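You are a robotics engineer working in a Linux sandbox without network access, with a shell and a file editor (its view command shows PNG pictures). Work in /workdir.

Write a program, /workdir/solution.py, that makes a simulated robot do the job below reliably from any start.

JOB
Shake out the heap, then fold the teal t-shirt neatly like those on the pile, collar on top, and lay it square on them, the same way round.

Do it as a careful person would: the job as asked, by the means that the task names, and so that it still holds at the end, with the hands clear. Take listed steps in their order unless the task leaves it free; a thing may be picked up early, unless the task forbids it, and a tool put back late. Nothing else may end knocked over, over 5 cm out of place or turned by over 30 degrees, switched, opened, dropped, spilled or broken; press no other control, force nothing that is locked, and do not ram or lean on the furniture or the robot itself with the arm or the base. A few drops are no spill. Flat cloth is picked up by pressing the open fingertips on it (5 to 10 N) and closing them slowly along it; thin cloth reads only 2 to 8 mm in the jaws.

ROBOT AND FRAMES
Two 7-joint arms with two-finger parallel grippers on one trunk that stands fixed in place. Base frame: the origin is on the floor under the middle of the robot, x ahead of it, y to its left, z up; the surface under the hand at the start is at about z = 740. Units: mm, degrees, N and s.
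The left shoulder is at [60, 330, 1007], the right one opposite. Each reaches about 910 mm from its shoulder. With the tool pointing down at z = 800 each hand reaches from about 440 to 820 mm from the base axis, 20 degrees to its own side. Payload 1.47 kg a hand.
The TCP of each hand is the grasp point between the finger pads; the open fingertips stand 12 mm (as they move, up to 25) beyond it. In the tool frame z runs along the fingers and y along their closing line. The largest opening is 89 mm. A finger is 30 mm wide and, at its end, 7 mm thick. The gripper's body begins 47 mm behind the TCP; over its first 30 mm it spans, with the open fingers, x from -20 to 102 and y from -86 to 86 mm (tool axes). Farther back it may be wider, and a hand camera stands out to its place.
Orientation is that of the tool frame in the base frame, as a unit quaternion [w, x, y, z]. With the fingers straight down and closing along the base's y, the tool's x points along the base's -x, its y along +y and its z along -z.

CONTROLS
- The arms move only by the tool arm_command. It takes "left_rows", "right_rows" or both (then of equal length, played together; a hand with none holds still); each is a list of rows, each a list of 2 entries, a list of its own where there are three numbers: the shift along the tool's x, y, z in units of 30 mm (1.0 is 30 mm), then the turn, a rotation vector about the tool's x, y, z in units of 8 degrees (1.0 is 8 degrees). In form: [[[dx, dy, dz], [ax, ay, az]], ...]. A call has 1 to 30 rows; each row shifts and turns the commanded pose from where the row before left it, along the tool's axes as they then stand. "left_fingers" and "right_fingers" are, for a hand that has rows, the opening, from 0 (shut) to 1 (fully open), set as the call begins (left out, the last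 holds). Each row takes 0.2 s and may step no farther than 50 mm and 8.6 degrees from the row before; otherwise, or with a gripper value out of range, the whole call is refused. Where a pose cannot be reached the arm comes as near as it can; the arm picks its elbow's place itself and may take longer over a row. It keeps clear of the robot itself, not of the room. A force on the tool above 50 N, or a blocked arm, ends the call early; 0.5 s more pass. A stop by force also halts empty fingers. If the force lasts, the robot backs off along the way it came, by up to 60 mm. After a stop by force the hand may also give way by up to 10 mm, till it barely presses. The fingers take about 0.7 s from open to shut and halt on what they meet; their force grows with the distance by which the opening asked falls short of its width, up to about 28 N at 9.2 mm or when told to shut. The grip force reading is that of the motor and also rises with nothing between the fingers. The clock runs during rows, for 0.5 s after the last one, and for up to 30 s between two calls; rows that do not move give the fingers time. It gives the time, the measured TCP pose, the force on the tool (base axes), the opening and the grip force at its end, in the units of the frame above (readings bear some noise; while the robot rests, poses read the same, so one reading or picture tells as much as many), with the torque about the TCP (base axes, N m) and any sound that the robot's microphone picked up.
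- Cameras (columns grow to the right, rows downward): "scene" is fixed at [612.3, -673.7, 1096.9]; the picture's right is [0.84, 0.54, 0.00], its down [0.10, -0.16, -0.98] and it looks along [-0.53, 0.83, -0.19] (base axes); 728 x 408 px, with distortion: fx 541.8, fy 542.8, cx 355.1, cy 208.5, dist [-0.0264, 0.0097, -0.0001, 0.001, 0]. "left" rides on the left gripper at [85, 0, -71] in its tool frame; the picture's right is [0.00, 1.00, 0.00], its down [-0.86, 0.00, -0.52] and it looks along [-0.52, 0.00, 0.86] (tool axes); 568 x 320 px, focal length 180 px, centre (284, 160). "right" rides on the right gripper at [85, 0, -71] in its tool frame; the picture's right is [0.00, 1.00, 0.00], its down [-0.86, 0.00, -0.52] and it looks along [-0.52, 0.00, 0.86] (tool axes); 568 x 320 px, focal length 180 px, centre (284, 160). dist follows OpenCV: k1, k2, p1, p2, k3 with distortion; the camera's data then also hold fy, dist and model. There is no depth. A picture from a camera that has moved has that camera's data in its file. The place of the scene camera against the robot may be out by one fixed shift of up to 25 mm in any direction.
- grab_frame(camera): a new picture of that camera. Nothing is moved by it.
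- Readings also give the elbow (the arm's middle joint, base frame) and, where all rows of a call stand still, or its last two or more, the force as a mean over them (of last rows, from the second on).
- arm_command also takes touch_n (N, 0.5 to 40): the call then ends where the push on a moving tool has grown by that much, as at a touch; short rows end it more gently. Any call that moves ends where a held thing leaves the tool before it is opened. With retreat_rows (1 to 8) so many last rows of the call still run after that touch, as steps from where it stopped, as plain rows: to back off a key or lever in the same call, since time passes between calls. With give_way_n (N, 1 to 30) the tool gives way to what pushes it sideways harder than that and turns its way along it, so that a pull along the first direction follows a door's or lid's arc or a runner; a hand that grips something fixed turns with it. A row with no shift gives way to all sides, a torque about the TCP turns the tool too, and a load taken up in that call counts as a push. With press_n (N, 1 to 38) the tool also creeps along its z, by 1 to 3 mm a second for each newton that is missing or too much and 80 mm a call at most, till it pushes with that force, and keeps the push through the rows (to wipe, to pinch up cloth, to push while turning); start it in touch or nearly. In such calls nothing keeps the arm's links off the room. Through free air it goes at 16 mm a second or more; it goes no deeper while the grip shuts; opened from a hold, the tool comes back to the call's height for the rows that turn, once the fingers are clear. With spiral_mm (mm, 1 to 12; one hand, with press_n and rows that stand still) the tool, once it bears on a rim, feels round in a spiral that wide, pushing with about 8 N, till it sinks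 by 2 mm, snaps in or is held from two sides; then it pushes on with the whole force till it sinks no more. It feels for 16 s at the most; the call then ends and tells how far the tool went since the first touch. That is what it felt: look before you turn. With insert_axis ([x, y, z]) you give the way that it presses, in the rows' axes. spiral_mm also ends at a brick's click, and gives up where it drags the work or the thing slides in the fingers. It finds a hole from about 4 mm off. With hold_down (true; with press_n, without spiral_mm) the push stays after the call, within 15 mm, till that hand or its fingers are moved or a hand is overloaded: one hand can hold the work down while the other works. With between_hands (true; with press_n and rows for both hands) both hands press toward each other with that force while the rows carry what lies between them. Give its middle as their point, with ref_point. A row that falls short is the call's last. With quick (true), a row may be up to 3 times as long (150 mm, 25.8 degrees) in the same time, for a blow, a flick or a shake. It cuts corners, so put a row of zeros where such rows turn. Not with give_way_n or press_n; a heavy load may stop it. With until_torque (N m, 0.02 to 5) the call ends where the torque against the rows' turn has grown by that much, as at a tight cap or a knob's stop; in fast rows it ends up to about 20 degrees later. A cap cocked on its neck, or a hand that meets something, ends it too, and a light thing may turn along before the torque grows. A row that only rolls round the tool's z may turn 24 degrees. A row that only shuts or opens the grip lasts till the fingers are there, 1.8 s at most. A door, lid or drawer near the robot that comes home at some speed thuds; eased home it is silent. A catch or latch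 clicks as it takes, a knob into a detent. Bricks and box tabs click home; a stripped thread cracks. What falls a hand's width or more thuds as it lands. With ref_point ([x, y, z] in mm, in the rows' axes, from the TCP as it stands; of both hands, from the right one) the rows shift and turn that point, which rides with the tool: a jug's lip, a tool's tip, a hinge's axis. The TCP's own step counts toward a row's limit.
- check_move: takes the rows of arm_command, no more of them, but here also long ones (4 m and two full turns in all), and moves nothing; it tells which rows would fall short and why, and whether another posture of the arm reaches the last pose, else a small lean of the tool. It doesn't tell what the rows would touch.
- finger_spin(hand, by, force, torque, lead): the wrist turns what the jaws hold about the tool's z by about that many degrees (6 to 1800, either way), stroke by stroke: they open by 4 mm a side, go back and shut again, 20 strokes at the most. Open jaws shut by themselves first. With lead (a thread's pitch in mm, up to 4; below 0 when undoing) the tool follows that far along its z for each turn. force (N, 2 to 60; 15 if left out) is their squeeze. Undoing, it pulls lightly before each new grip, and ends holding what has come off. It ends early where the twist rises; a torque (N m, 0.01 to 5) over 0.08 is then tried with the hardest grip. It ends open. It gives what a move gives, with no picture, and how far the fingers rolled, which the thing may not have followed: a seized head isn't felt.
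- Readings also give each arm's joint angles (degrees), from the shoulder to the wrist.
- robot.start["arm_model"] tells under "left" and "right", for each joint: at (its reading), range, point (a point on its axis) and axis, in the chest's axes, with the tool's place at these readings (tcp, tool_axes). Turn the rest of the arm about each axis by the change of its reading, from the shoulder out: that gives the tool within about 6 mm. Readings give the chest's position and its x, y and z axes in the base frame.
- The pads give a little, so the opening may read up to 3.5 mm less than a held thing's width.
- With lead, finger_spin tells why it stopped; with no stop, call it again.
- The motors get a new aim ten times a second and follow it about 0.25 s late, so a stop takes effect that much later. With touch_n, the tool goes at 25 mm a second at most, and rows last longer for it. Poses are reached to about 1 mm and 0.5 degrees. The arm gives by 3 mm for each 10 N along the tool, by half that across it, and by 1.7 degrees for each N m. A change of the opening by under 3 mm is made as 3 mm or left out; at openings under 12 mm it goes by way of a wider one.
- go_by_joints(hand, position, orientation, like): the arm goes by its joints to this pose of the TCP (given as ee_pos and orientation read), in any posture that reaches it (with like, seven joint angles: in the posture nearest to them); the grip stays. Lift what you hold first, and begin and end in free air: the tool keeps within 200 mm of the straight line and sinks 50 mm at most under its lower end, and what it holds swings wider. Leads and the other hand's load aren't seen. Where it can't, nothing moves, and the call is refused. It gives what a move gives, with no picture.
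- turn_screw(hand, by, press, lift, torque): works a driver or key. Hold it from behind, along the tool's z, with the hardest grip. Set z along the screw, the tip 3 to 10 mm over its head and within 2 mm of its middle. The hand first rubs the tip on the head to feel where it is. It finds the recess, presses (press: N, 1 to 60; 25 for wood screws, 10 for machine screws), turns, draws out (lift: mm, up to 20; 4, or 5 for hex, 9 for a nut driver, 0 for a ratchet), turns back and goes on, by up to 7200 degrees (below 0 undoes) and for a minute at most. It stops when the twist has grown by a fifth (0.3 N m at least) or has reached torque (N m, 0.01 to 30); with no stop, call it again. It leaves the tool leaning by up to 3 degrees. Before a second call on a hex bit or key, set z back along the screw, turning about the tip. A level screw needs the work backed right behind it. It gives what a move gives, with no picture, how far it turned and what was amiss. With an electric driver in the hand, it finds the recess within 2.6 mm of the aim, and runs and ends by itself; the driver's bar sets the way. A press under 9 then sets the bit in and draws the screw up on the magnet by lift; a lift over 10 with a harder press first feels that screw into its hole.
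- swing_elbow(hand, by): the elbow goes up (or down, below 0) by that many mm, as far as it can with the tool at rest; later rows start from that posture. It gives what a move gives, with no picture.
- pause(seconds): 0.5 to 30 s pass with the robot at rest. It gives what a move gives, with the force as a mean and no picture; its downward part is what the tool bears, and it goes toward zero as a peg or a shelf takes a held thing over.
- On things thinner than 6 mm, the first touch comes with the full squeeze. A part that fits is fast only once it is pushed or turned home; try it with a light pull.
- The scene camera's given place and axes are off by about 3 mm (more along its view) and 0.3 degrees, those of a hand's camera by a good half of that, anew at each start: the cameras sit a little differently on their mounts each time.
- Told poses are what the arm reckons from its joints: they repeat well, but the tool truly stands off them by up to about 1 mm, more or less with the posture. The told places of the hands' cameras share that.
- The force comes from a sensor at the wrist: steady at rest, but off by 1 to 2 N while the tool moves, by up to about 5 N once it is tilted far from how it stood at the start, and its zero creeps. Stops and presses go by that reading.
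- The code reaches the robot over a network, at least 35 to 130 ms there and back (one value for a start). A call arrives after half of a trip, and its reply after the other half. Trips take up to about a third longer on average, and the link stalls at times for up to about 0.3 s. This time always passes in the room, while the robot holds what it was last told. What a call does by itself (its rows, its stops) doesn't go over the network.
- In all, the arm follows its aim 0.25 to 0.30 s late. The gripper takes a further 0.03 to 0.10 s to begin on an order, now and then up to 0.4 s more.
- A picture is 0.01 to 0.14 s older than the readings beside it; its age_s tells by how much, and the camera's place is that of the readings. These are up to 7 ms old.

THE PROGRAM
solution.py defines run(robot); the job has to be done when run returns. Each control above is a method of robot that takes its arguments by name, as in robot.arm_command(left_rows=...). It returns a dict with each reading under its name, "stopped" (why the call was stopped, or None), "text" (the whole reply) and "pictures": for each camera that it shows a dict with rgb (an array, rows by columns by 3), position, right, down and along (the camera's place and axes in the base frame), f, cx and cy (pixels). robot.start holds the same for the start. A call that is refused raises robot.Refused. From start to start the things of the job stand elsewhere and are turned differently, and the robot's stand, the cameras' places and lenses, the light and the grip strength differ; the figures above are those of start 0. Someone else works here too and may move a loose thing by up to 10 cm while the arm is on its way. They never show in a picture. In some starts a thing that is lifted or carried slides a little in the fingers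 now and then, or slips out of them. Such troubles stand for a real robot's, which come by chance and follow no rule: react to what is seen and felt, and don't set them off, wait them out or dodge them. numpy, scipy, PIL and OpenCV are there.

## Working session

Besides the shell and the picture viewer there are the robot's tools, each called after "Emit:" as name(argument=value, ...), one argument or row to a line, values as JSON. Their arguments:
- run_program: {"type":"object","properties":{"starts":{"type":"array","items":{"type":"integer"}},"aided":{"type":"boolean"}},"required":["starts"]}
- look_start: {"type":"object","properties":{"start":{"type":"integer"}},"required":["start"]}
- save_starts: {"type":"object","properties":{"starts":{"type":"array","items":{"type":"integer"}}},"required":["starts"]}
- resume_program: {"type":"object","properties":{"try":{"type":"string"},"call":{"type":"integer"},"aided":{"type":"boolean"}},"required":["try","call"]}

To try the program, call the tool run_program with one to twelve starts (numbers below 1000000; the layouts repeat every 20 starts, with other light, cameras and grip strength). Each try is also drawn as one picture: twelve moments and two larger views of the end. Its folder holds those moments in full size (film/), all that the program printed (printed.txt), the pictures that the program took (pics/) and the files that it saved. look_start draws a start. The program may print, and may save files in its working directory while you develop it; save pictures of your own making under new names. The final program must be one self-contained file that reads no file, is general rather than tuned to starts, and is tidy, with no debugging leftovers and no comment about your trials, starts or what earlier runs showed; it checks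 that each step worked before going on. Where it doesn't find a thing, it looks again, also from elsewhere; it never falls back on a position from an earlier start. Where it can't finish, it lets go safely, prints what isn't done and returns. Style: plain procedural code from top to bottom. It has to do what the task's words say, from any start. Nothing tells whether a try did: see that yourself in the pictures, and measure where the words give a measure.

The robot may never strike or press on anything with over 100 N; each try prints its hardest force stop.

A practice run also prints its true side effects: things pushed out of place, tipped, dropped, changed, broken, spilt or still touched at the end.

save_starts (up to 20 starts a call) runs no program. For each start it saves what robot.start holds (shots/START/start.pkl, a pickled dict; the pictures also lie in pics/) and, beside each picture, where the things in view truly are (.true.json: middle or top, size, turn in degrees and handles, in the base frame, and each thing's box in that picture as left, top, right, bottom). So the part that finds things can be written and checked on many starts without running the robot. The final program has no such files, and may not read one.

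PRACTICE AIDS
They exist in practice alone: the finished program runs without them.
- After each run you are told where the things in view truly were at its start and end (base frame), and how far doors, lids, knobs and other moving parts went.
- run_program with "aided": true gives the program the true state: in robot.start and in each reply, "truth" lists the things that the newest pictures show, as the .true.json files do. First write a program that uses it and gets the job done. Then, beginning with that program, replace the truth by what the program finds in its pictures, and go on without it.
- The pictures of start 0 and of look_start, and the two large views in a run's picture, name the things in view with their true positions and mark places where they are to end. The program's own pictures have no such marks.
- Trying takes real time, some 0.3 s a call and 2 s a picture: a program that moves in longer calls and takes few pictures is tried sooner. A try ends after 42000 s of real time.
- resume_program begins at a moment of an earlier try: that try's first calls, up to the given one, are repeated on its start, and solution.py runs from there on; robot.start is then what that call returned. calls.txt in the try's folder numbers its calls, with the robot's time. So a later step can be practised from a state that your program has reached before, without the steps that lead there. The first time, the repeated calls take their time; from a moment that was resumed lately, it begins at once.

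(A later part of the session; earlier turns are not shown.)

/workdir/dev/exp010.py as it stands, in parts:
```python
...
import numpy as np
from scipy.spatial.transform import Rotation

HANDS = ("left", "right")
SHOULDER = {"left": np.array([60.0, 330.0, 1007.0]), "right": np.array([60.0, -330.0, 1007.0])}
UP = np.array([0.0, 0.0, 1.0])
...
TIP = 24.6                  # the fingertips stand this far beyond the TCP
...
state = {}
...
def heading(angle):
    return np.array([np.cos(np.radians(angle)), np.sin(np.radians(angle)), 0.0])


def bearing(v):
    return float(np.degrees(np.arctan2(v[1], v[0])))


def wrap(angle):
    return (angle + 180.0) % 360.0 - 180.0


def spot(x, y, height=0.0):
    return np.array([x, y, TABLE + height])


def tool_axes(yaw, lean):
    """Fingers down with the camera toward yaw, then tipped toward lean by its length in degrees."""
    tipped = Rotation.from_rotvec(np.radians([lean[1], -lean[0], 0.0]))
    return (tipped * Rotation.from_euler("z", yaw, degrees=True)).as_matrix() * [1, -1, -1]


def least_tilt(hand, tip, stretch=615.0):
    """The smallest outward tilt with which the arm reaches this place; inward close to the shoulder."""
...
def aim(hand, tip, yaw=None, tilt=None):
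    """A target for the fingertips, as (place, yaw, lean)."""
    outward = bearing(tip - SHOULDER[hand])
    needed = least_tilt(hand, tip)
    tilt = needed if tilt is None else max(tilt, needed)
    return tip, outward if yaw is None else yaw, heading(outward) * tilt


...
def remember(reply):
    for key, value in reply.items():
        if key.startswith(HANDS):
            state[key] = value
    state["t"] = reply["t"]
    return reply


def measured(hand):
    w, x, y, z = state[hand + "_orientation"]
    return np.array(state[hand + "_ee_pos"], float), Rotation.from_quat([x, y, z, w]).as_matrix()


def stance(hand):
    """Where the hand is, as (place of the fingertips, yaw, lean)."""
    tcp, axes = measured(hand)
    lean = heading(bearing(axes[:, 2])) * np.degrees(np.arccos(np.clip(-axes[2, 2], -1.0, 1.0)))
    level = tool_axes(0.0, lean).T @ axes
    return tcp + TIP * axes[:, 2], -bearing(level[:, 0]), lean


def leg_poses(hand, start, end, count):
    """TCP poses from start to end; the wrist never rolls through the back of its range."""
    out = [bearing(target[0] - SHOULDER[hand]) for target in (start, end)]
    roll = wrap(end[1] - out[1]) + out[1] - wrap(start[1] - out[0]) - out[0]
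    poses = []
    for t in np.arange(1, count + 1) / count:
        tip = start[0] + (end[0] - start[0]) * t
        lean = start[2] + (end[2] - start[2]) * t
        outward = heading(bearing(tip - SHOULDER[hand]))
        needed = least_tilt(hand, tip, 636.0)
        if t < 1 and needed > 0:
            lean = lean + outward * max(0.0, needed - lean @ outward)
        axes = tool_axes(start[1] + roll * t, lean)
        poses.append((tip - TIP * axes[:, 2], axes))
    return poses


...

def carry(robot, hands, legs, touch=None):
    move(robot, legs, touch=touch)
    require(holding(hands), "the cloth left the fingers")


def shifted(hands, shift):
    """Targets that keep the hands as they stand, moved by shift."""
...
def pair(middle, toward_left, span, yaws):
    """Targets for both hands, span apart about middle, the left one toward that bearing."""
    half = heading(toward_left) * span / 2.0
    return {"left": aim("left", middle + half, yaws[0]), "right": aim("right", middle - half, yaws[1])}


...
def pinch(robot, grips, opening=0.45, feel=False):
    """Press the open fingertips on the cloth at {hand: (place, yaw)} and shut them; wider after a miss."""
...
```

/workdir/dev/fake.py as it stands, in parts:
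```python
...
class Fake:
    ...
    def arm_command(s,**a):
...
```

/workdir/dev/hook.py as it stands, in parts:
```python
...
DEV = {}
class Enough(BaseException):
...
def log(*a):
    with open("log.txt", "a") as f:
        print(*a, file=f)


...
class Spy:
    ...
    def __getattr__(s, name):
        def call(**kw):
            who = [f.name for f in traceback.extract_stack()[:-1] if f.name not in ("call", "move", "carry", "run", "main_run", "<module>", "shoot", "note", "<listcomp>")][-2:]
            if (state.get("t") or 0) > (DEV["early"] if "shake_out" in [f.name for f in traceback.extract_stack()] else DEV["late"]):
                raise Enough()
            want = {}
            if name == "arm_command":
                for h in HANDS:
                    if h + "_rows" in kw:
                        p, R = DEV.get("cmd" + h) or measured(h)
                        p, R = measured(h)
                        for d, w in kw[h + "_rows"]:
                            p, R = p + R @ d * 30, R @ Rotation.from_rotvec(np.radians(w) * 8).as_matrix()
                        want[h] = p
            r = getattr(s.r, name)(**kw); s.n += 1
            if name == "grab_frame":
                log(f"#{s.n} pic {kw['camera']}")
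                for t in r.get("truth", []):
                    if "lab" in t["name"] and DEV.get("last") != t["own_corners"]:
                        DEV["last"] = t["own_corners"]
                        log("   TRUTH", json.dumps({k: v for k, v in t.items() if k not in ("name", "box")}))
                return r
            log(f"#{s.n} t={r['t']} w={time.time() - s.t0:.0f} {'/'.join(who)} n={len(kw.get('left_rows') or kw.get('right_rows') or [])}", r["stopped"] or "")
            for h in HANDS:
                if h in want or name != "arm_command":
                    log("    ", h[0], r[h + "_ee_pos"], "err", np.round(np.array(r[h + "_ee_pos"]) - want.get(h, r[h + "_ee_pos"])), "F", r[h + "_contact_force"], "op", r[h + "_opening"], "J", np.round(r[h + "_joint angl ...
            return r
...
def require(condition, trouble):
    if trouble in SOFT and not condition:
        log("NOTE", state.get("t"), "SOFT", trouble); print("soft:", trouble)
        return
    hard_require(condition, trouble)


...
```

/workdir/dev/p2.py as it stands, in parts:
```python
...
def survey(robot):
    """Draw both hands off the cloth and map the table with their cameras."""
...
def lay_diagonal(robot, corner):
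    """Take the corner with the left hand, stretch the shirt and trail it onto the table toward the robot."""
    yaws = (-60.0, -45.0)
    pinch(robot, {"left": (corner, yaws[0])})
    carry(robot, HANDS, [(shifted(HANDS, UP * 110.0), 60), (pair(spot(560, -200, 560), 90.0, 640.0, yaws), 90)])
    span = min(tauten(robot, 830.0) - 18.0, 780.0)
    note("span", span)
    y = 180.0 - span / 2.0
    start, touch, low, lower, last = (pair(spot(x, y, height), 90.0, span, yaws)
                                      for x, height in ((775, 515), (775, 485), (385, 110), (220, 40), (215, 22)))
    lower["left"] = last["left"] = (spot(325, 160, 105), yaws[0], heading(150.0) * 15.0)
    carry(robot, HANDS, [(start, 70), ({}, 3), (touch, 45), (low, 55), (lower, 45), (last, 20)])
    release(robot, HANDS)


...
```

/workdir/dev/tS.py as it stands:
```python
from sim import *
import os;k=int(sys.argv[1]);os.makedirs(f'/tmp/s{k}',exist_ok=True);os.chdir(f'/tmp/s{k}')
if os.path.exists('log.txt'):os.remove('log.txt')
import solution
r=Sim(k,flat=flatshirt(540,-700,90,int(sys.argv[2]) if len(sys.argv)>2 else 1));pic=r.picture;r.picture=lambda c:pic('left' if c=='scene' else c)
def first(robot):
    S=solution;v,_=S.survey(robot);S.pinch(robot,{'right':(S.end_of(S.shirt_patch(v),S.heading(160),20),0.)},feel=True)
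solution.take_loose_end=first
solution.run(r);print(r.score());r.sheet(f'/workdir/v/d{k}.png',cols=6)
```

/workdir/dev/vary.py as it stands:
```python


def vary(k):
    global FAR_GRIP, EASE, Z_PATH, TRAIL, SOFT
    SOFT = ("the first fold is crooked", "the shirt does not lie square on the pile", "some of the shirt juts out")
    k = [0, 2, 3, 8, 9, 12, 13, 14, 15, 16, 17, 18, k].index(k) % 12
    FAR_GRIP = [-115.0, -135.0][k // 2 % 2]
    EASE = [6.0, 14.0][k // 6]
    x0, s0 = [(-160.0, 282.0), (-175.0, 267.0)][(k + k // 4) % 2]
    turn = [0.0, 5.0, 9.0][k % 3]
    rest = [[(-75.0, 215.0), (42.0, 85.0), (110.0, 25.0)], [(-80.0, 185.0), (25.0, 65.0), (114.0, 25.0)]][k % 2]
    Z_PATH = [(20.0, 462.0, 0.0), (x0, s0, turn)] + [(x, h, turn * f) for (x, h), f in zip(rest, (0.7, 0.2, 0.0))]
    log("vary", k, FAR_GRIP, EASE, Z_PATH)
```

```bash
cd /workdir/dev
python - <<'EOF'
import sys,signal;sys.path.insert(0,'/workdir/dev')
import importlib.util,numpy as np
sp=importlib.util.spec_from_file_location('e','exp010.py');S=importlib.util.module_from_spec(sp);sp.loader.exec_module(S)
t=S.aim('right',S.spot(430,-690,400));t=(t[0]+S.UP*72,)+t[1:]
for n in(10,100,1000):
    p=S.leg_poses('right',t,(t[0]+[20,-90,70],)+t[1:],n);print(n,np.abs(np.linalg.norm(np.array(S.rows_through(p[0],p[1:])),axis=2)[:,1]*8).max())
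EOF
python - <<'EOF'
s=open('p1.py').read()
def rep(a,b):
    global s
    assert s.count(a)==1,a
    s=s.replace(a,b)
a=s.index('def leg_poses');b=s.index('def carry')
s=s[:a]+'''def leg_poses(hand, start, end):
    """Closely spaced TCP poses from start to end; the wrist never rolls through the back of its range."""
    out = [bearing(target[0] - SHOULDER[hand]) for target in (start, end)]
    roll = wrap(end[1] - out[1]) + out[1] - wrap(start[1] - out[0]) - out[0]
    poses = []
    for t in np.linspace(0.0, 1.0, 13)[1:]:
        tip = start[0] + (end[0] - start[0]) * t
        lean = start[2] + (end[2] - start[2]) * t
        outward = heading(bearing(tip - SHOULDER[hand]))
        needed = least_tilt(hand, tip, 636.0)
        if needed > 0:
            lean = lean + outward * max(0.0, needed - lean @ outward)
        axes = tool_axes(start[1] + roll * t, lean)
        poses.append((tip - TIP * axes[:, 2], axes))
    return poses


def rows_through(poses):
    rows = []
    for (place, axes), (next_place, next_axes) in zip(poses, poses[1:]):
        shift = axes.T @ (next_place - place) / 30.0
        turn = np.degrees(Rotation.from_matrix(axes.T @ next_axes).as_rotvec()) / 8.0
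        rows.append([shift.tolist(), turn.tolist()])
    return rows


def spaced(paths, pace, turn_pace):
    """The hands' paths in common steps of at most so many mm and degrees."""
    steps = np.linalg.norm([rows_through(path) for path in paths.values()], axis=3).max(axis=0)
    marks = np.cumsum([0.0, *np.maximum(steps[:, 0] * 30.0 / pace, steps[:, 1] * 8.0 / turn_pace) + 1e-6])
    stops = np.linspace(0.0, marks[-1], int(np.ceil(marks[-1])) + 1)
    result = {}
    for hand, path in paths.items():
        places, axes = (np.array(part) for part in zip(*path))
        places = np.stack([np.interp(stops, marks, column) for column in places.T], axis=1)
        result[hand] = list(zip(places, Slerp(marks, Rotation.from_matrix(axes))(stops).as_matrix()))
    return result


def move(robot, legs, fingers=None, touch=None):
    """Play legs of (targets by hand, mm a row); a leg without targets rests that many rows."""
    hands = [h for h in HANDS if h in (fingers or {}) or any(h in targets for targets, _ in legs)]
    quick = any(pace > 48 for _, pace in legs)
    here = {h: stance(h) for h in hands}
    pose = {h: measured(h) for h in hands}
    rows = {h: [] for h in hands}
    for targets, pace in legs:
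        paths = {h: [pose[h]] + (leg_poses(h, here[h], targets[h]) if h in targets else 12 * [pose[h]]) for h in hands}
        paths = spaced(paths, pace, np.clip(pace / 5.0, 12.0, 24.0) if quick else 8.4)
        for h in hands:
            rows[h] += rows_through(paths[h]) if targets else pace * [[[0.0] * 3, [0.0] * 3]]
            here[h], pose[h] = targets.get(h, here[h]), paths[h][-1]
    for first in range(0, len(rows[hands[0]]), 30):
        call = {h + "_rows": rows[h][first:first + 30] for h in hands}
        call.update({h + "_fingers": opening for h, opening in (fingers or {}).items()})
        if quick:
            call["quick"] = True
        if touch:
            call["touch_n"] = touch
        reply = remember(robot.arm_command(**call))
        if reply["stopped"]:
            require(touch, reply["stopped"])
            return
    require(all(np.linalg.norm(measured(h)[0] - pose[h][0]) < 45.0 for h in hands), "a hand fell short of its place")


'''+s[b:]
rep('import Rotation\n','import Rotation, Slerp\n')
open('p1.py','w').write(s)
s=open('p2.py').read()
rep('''[(shifted(HANDS, UP * 110.0), 60), (pair(spot(560''','''[(shifted(["left"], UP * 110.0), 60), (pair(spot(560''')
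open('p2.py','w').write(s)
s=open('hook.py').read()
rep('''            return r
        return call''','''            if any(np.linalg.norm(np.array(r[h + "_ee_pos"]) - w) > 20 for h, w in want.items()) and not r["stopped"]:
                log("   SHORT", r["text"][:400].replace("\\n", " "))
            return r
        return call''')
rep('''    vary(k)
''','''    vary(k)
    import signal
    def stuck(*a):
        log(traceback.format_stack()); raise Enough()
    try:
        signal.signal(signal.SIGVTALRM, stuck); signal.setitimer(signal.ITIMER_VIRTUAL, DEV.get("cpu", 200))
    except Exception:
        pass
''')
open('hook.py','w').write(s)
EOF
cat > dry.py <<'EOF'


real_vary = vary


def vary(k):
    """Arm-only rehearsal: nominal sightings, no cloth is touched."""
    global holding, leg_poses, find_collar, pose_by_print, extent, end_of, shirt_patch, tauten, take_loose_end, SOFT
    real_vary(k); DEV.update(scene=False, early=999, late=200)
    SOFT = SOFT + ("the print does not show on the pile",)
    g = np.random.default_rng(k); old_poses, old_tauten = leg_poses, tauten
    holding = lambda hands: all(state[h + "_opening"] < 22 for h in hands)
    def leg_poses(*a):
        return [(np.array([p[0], p[1], max(p[2], 940.0)]) if np.hypot(p[0] - 325, p[1] + 90) < 290 else p + UP * (4 if p[2] < 775 else 0), R) for p, R in old_poses(*a)]
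    find_collar = lambda v, w, e: np.array([g.uniform(465, 550), g.uniform(-470, -410), g.uniform(-53, -44)]) if e else np.array([662.0, -325.0, g.uniform(-2, 4)])
    pose_by_print = lambda w, e: np.array([795.0, -335.0, g.uniform(-3, 3)])
    extent = lambda v, p, d: 112.0 if d[0] < -0.9 else 80.0 if d[0] > 0.5 else 225.0
    end_of = lambda *a: spot(g.uniform(325, 450), g.uniform(-260, -190))
    shirt_patch = lambda v: None
    def tauten(robot, most):
        return old_tauten(robot, min(most, 770.0) if most > 600 else most - 25)
    def take_loose_end(robot):
        survey(robot); pinch(robot, {"right": (spot(260, -190), -115.0) if k % 2 else (spot(393, 10), 57.0)})
EOF
echo 'cd /workdir/dev; cat p1.py p2.py hook.py vary.py dry.py > ../solution.py' > dry.sh
cat > errs.py <<'EOF'
import sys,re,glob
for d in sorted(glob.glob(f'../runs/{sys.argv[1]}_start*')):
    print('==',d[8:]);head=''
    for l in open(d+'/log.txt'):
        if l.startswith('#'):
            head=l.strip()[:70]
            if 'stopped' in l and 'tool changed' not in l:print(l[:200].strip())
        elif 'SHORT' in l or 'setback' in l or 'Error' in l or 'refused' in l:print(head,l[:330].strip())
        else:
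            m=re.search(r'err \[(.*?)\].*J (\[.*\]) ey (\S+)',l)
            if m and 'tauten' not in head and (max(abs(float(x)) for x in m[1].split())>9 or int(m[3])>372 or eval(m[2])[3]<35):print(head,re.sub(r'F \[.*?\] ','',l.strip()))
    print('  ',head)
EOF
sh b.sh; timeout 500 python tS.py 4 -1 | tail -2; sh dry.sh
```

```text
10 24.000000000000004
100 25.50000000000001
1000 25.999999999999996
The shirt lies folded on the pile.
{'collar': -2, 'fold': 8, 'left': 49, 'right': -27, 'neck': 3, 'up': True, 'top': 58, 'low': -24}
```

Emit:
run_program(
  starts=[0,9,12,13],
  aided=true,
)

```text
start 0: the program ran to its end; ended at 203 s after 98 calls; force stops 0; side effects: none; picture: runs/011_start0/film.png
truly, at the start (base frame, mm): teal lab t-shirt middle [317.0, -67.0, 784.0], its own corners (two of the hem, then the upper outer ends) [[223.0, -75.0, 744.0], [327.0, -49.0, 742.0], [237.0, -193.0, 752.0], [248.0, -8.0, 741.0]], the middle of its top edge [426.0, -99.0, 745.0], 12% lying open; folded teal t-shirt middle [507.0, 243.0, 769.0], turned -72.0 degrees; folded teal t-shirt middle [518.0, 251.0, 749.0], turned -75.0 degrees
truly, at the end (base frame, mm): teal lab t-shirt middle [317.0, -67.0, 784.0], its own corners (two of the hem, then the upper outer ends) [[223.0, -75.0, 744.0], [327.0, -49.0, 742.0], [237.0, -193.0, 752.0], [248.0, -8.0, 741.0]], the middle of its top edge [426.0, -99.0, 745.0], 12% lying open
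Starting over: a hand fell short of its place
time cap

start 9: the program ran to its end; ended at 205 s after 92 calls; force stops 0; side effects: none; picture: runs/011_start9/film.png
truly, at the start (base frame, mm): teal lab t-shirt middle [334.0, -112.0, 784.0], its own corners (two of the hem, then the upper outer ends) [[427.0, -104.0, 744.0], [323.0, -131.0, 742.0], [414.0, 13.0, 752.0], [402.0, -172.0, 741.0]], the middle of its top edge [224.0, -81.0, 745.0], 12% lying open; folded teal t-shirt middle [429.0, 264.0, 769.0], turned -101.0 degrees; folded teal t-shirt middle [444.0, 267.0, 749.0], turned -104.0 degrees
truly, at the end (base frame, mm): teal lab t-shirt middle [334.0, -112.0, 784.0], its own corners (two of the hem, then the upper outer ends) [[427.0, -104.0, 744.0], [323.0, -131.0, 742.0], [414.0, 13.0, 752.0], [402.0, -172.0, 741.0]], the middle of its top edge [224.0, -81.0, 745.0], 12% lying open; peg block middle [285.0, -910.0, 750.0], turned -90.0 degrees; draining stand middle [440.0, -910.0, 754.0], turned -90.0 degrees; folded teal t-shirt middle [429.0, 264.0, 769.0], turned -101.0 degrees
Starting over: stopped in row 12 (left hand): the arm was blocked (forearm on something outside); the commanded pose is now the measured one
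time cap

start 12: the program ran to its end; ended at 200 s after 97 calls; force stops 0; side effects: none; picture: runs/011_start12/film.png
truly, at the start (base frame, mm): teal lab t-shirt middle [334.0, -112.0, 784.0], its own corners (two of the hem, then the upper outer ends) [[427.0, -104.0, 744.0], [323.0, -131.0, 742.0], [414.0, 13.0, 752.0], [402.0, -172.0, 741.0]], the middle of its top edge [224.0, -81.0, 745.0], 12% lying open; folded teal t-shirt middle [482.0, 281.0, 769.0], turned -87.0 degrees; folded teal t-shirt middle [498.0, 288.0, 749.0], turned -90.0 degrees
truly, at the end (base frame, mm): teal lab t-shirt middle [334.0, -112.0, 784.0], its own corners (two of the hem, then the upper outer ends) [[427.0, -104.0, 744.0], [323.0, -131.0, 742.0], [414.0, 13.0, 752.0], [402.0, -172.0, 741.0]], the middle of its top edge [224.0, -81.0, 745.0], 12% lying open
Starting over: stopped in row 1 (left hand): the arm was blocked (forearm on something outside); the commanded pose is now the measured one
time cap

start 13: the program ran to its end; ended at 127 s after 59 calls; force stops 0; side effects: none; picture: runs/011_start13/film.png
truly, at the start (base frame, mm): teal lab t-shirt middle [317.0, -67.0, 784.0], its own corners (two of the hem, then the upper outer ends) [[223.0, -75.0, 744.0], [327.0, -49.0, 742.0], [237.0, -193.0, 752.0], [248.0, -8.0, 741.0]], the middle of its top edge [426.0, -99.0, 745.0], 12% lying open; folded teal t-shirt middle [433.0, 231.0, 769.0], turned -103.0 degrees; folded teal t-shirt middle [448.0, 235.0, 749.0], turned -106.0 degrees
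truly, at the end (base frame, mm): teal lab t-shirt middle [317.0, -67.0, 784.0], its own corners (two of the hem, then the upper outer ends) [[223.0, -75.0, 744.0], [327.0, -49.0, 742.0], [237.0, -193.0, 752.0], [248.0, -8.0, 741.0]], the middle of its top edge [426.0, -99.0, 745.0], 12% lying open; folded teal t-shirt middle [433.0, 231.0, 769.0], turned -103.0 degrees; folded teal t-shirt middle [448.0, 235.0, 749.0], turned -106.0 degrees
soft: the shirt does not lie square on the pile
soft: some of the shirt juts out
soft: some of the shirt juts out
The shirt lies folded on the pile.
```

```bash
cd /workdir/dev; python errs.py 011; for k in 9 12; do echo == $k; n=$(grep -n "blocked" ../runs/011_start$k/log.txt | head -1 | cut -d: -f1); sed -n "$((n-16)),$((n+2))p" ../runs/011_start$k/log.txt | sed -E 's/F \[[^]]*\] op [0-9.]+//' | cut -c1-150; done
```

```text
== 011_start0
#26 t=51.7 w=147 lay_flat/pinch n=1 l [542.2, -279.4, 940.1] err [ 0.  0. -1.] op 0.0 J [48, 62, 16, 32, -17, 69, 11] ey 112
#49 t=98.6 w=281 fold_sides_onto_pile/pinch n=10 l [542.1, -189.1, 940.2] err [-0.  0.  0.] op 53.6 J [45, 64, 14, 22, -13, 92, 38] ey 120
#50 t=100.2 w=285 fold_sides_onto_pile/pinch n=1 l [540.7, -186.8, 939.3] err [-2.  2. -1.] op 53.6 J [45, 64, 14, 23, -13, 92, 38] ey 120
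#51 t=101.6 w=288 fold_sides_onto_pile/pinch n=1 l [540.7, -186.9, 939.1] err [ 0. -0. -0.] op 0.0 J [45, 64, 14, 23, -13, 92, 38] ey 120
#52 t=103.6 w=294 _run_code/fold_sides_onto_pile n=7 l [542.2, -231.7, 957.6] err [  13.  -55. -335.] op 0.0 J [50, 78, 15, -4, -15, 92, 47] ey 92
#52 t=103.6 w=294 _run_code/fold_sides_onto_pile n=7 r [333.0, -264.4, 964.0] err [   1.  -69. -336.] op 0.0 J [42, -43, -24, 150, -17, 70, -152] ey -456
#52 t=103.6 w=294 _run_code/fold_sides_onto_pile n=7 SHORT t: 103.6 left_ee_pos: [542.2, -231.7, 957.6] left_orientation: [0.09, 0.992, -0.023, 0.081] left_contact_force: [-0.2, -0.4, 0.4] left_wrist_torque: [0.07, -0.03, 0.01] left_opening: 0.0 left_finger_force: 22.5 left_joint angles: [50.5, 78.5, 14.6, -4.0, -14.9, 91.5, 46.8] left_elbow: [239.0, 91.9, 1016.0] left hand out
#52 t=103.6 w=294 _run_code/fold_sides_onto_pile n=7 NOTE 103.6 setback a hand fell short of its place
#53 t=104.7 w=298 clear_left_hand/release n=1 l [542.1, -231.6, 957.3] err [-0.  0. -0.] op 26.8 J [50, 78, 15, -4, -15, 92, 47] ey 92
#55 t=109.3 w=314 _run_code/clear_left_hand n=2 l [540.3, -230.2, 1046.0] err [-0. -0.  0.] op 88.4 J [50, 69, 14, 1, -14, 92, 47] ey 99
#98 t=203.3 w=584 fold_sides_onto_pile/pinch n=10 l [551.6, -182.4, 942.2] err [ 1. -0.  2.] op 53.6 J [44, 64, 13, 23, -13, 91, 38] ey 124
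   #98 t=203.3 w=584 fold_sides_onto_pile/pinch n=10
== 011_start12
#49 t=104.1 w=281 fold_sides_onto_pile/pinch n=10 stopped in row 1 (left hand): the arm was blocked (forearm on something outside); the commanded pose is now the measured one
#49 t=104.1 w=281 fold_sides_onto_pile/pinch n=10 stopped in row 1 (le l [435.6, 192.3, 1232.8] err [-106.  382.  293.] op 53.5 J [56, -24, -25, 98, -13, 89, 31] ey 404
#49 t=104.1 w=281 fold_sides_onto_pile/pinch n=10 stopped in row 1 (le r [453.3, -329.8, 1248.5] err [ 124. -132.  308.] op 53.5 J [-1, -22, 1, 97, 0, 88, 0] ey -328
#49 t=104.1 w=281 fold_sides_onto_pile/pinch n=10 stopped in row 1 (le NOTE 104.1 setback stopped in row 1 (left hand): the arm was blocked (forearm on something outside); the commanded pose is now the measured one
#50 t=106.1 w=285 clear_left_hand/release n=1 l [435.6, 193.2, 1233.6] err [0. 1. 1.] op 26.2 J [56, -24, -24, 97, -13, 89, 31] ey 404
#51 t=107.4 w=288 take_loose_end/survey n=1 l [435.5, 193.2, 1233.6] err [-0.  0.  0.] op 88.9 J [56, -24, -24, 97, -13, 89, 31] ey 404
   #97 t=200.4 w=558 survey/go_to_lookout n=0
== 011_start13
#50 t=104.0 w=288 fold_sides_onto_pile/pinch n=1 l [522.6, -189.8, 939.5] err [-0.  0. -0.] op 53.6 J [44, 58, 14, 34, -12, 89, 54] ey 129
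#51 t=105.3 w=291 fold_sides_onto_pile/pinch n=1 l [522.5, -189.7, 939.4] err [-0.  0. -0.] op 0.0 J [44, 58, 14, 34, -12, 89, 54] ey 129
   #59 pic left
== 011_start9
#49 t=102.4 w=284 fold_sides_onto_pile/pinch n=10 l [538.5, -191.2, 940.7] err [-0.  1.  1.] op 53.7 J [45, 64, 13, 22, -13, 92, 38] ey 119
#50 t=104.2 w=288 fold_sides_onto_pile/pinch n=1 l [537.3, -190.9, 939.5] err [-2.  2. -0.] op 53.7 J [45, 61, 11, 29, -10, 89, 38] ey 125
#51 t=106.0 w=294 fold_sides_onto_pile/pinch n=1 l [536.9, -190.8, 939.3] err [-0.  0. -0.] op 0.0 J [45, 63, 11, 25, -10, 91, 38] ey 121
#54 t=118.2 w=336 _run_code/fold_sides_onto_pile n=18 stopped in row 12 (left hand): the arm was blocked (forearm on something outside); the commanded pose is now the measured one
#54 t=118.2 w=336 _run_code/fold_sides_onto_pile n=18 stopped in row 1 l [478.2, 179.3, 1015.0] err [ -38. -179.  185.] op 0.0 J [-84, 20, 112, 115, -19, 74, 23] ey 404
#54 t=118.2 w=336 _run_code/fold_sides_onto_pile n=18 stopped in row 1 r [268.3, 203.4, 1010.3] err [ -38. -183.  187.] op 0.0 J [60, 0, 9, 121, 0, 29, -99] ey -280
#54 t=118.2 w=336 _run_code/fold_sides_onto_pile n=18 stopped in row 1 NOTE 118.2 setback stopped in row 12 (left hand): the arm was blocked (forearm on something outside); the commanded pose is now the measured one
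#55 t=119.2 w=340 clear_left_hand/release n=1 l [478.2, 179.7, 1014.6] err [ 0.  0. -0.] op 26.8 J [-84, 20, 112, 115, -20, 74, 23] ey 403
#57 t=124.1 w=354 _run_code/clear_left_hand n=2 l [478.8, 181.7, 1104.0] err [ 1.  2. -1.] op 88.9 J [-83, 18, 115, 101, -17, 88, 21] ey 396
#62 t=140.1 w=401 lay_diagonal/pinch n=4 l [439.6, -258.5, 940.1] err [-0. -0.  0.] op 39.6 J [58, 62, -1, 27, 1, 91, -3] ey 92
#63 t=141.0 w=403 lay_diagonal/pinch n=1 l [439.7, -258.4, 940.0] err [-0. -0.  0.] op 39.6 J [58, 62, -1, 27, 1, 91, -3] ey 92
#64 t=142.3 w=406 lay_diagonal/pinch n=1 l [439.7, -258.4, 940.0] err [0. 0. 0.] op 0.0 J [58, 62, -1, 27, 1, 91, -3] ey 92
   #92 t=205.0 w=599 _run_code/fold_across n=23
== 9
NOTE 98.4 halved [ 662.  -325.     3.2] 362.0 -0.0 [362.0, 362.0, 362.0, 362.0, 362.0, 362.0, 362.0, 362.0, 362.0]
#49 t=102.4 w=284 fold_sides_onto_pile/pinch n=10 
     l [538.5, -191.2, 940.7] err [-0.  1.  1.]  J [45, 64, 13, 22, -13, 92, 38] ey 119
     r [325.8, -203.2, 940.2] err [-1.  1.  0.]  J [48, -36, -20, 152, -13, 63, -146] ey -441
#50 t=104.2 w=288 fold_sides_onto_pile/pinch n=1 
     l [537.3, -190.9, 939.5] err [-2.  2. -0.]  J [45, 61, 11, 29, -10, 89, 38] ey 125
     r [327.0, -203.8, 940.4] err [0. 1. 0.]  J [48, -36, -21, 152, -13, 63, -146] ey -441
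#51 t=106.0 w=294 fold_sides_onto_pile/pinch n=1 
     l [536.9, -190.8, 939.3] err [-0.  0. -0.]  J [45, 63, 11, 25, -10, 91, 38] ey 121
     r [327.0, -203.8, 940.4] err [0. 0. 0.]  J [48, -36, -21, 152, -13, 63, -146] ey -441
#52 t=109.4 w=306 _run_code/fold_sides_onto_pile n=7 
     l [526.1, -179.2, 1292.2] err [-0.  0. -0.]  J [38, 18, 13, 62, -6, 55, 53] ey 235
     r [327.6, -202.6, 1300.2] err [-1.  2.  1.]  J [49, -17, -15, 75, -6, 122, -152] ey -368
#53 t=114.5 w=323 _run_code/fold_sides_onto_pile n=18 
     l [494.8, 270.3, 1268.1] err [-2. -0.  2.]  J [-47, 8, 63, 61, -8, 112, 1] ey 343
     r [286.5, 298.4, 1260.2] err [-0. -0. -0.]  J [61, 12, 11, 72, -4, 53, -96] ey -227
#54 t=118.2 w=336 _run_code/fold_sides_onto_pile n=18 stopped in row 12 (left hand): the arm was blocked (forearm on something outside); the commanded
     l [478.2, 179.3, 1015.0] err [ -38. -179.  185.]  J [-84, 20, 112, 115, -19, 74, 23] ey 404
     r [268.3, 203.4, 1010.3] err [ -38. -183.  187.]  J [60, 0, 9, 121, 0, 29, -99] ey -280
== 12
#43 t=96.1 w=263 measure_halved/survey n=3 
     l [305.5, -132.9, 1070.8] err [ 0. -0.  0.]  J [43, 10, 21, 89, -4, 82, -25] ey 250
     r [304.7, -535.4, 911.5] err [0. 0. 1.]  J [-30, -26, -10, 151, -5, 55, 54] ey -297
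#44 t=97.6 w=266 measure_halved/survey n=1 
     l [304.6, -133.1, 1070.6] err [-1. -0. -0.]  J [43, 10, 21, 89, -4, 82, -25] ey 250
     r [304.9, -535.5, 911.0] err [ 0. -0. -0.]  J [-30, -26, -10, 151, -5, 55, 54] ey -297
#45 t=100.1 w=271 survey/go_to_lookout n=0 
     l [434.1, 191.3, 1233.0] err [0. 0. 0.]  J [19, -21, 1, 98, 0, 88, 20] ey 347
     r [304.8, -535.6, 911.0] err [0. 0. 0.]  J [-30, -26, -10, 151, -5, 55, 54] ey -297
#46 t=102.0 w=275 survey/go_to_lookout n=0 
     l [434.1, 191.4, 1233.1] err [0. 0. 0.]  J [19, -21, 1, 98, 0, 88, 20] ey 347
     r [452.9, -329.6, 1248.8] err [0. 0. 0.]  J [-1, -22, 1, 97, 0, 88, -1] ey -328
#47 pic left
#48 pic right
NOTE 102.0 pile [479.7 279.2   3. ] 0.84
NOTE 102.0 halved [ 662. -325.    2.] 362.0 -0.0 [362.0, 362.0, 362.0, 362.0, 362.0, 362.0, 362.0, 362.0, 362.0]
#49 t=104.1 w=281 fold_sides_onto_pile/pinch n=10 stopped in row 1 (left hand): the arm was blocked (forearm on something outside); the commanded pose
     l [435.6, 192.3, 1232.8] err [-106.  382.  293.]  J [56, -24, -25, 98, -13, 89, 31] ey 404
     r [453.3, -329.8, 1248.5] err [ 124. -132.  308.]  J [-1, -22, 1, 97, 0, 88, 0] ey -328
```

```bash
cd /workdir; ls; ls dev; cat dev/b.sh; cat dev/dry.sh; wc -l dev/p1.py dev/p2.py dev/hook.py dev/vary.py dev/dry.py
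```

```text
dev
pics
runs
shots
solution.py
start0
v
armonly.py
b.sh
cloth.py
col.py
cor.py
dry.py
dry.sh
errs.py
exp005.py
exp006.py
exp007.py
exp008.py
exp010.py
fake.py
fin.py
geo.py
hook.py
jit.py
kin.py
lg.py
lib0.py
lib1.py
lib2.py
mont.py
mont5.py
p1.py
p1_008.py
p2.py
p2_007.py
p2_008.py
pn.py
scn.py
sim.py
t1.py
t2.py
tB.py
tC.py
tD.py
tE.py
tP.py
tP2.py
tP3.py
tP4.py
tP5.py
tQ.py
tS.py
tV.py
tZ.py
vary.py
cd /workdir/dev; cat p1.py p2.py hook.py vary.py > ../solution.py
cd /workdir/dev; cat p1.py p2.py hook.py vary.py dry.py > ../solution.py
  322 dev/p1.py
  380 dev/p2.py
   90 dev/hook.py
   13 dev/vary.py
   23 dev/dry.py
  828 total
```

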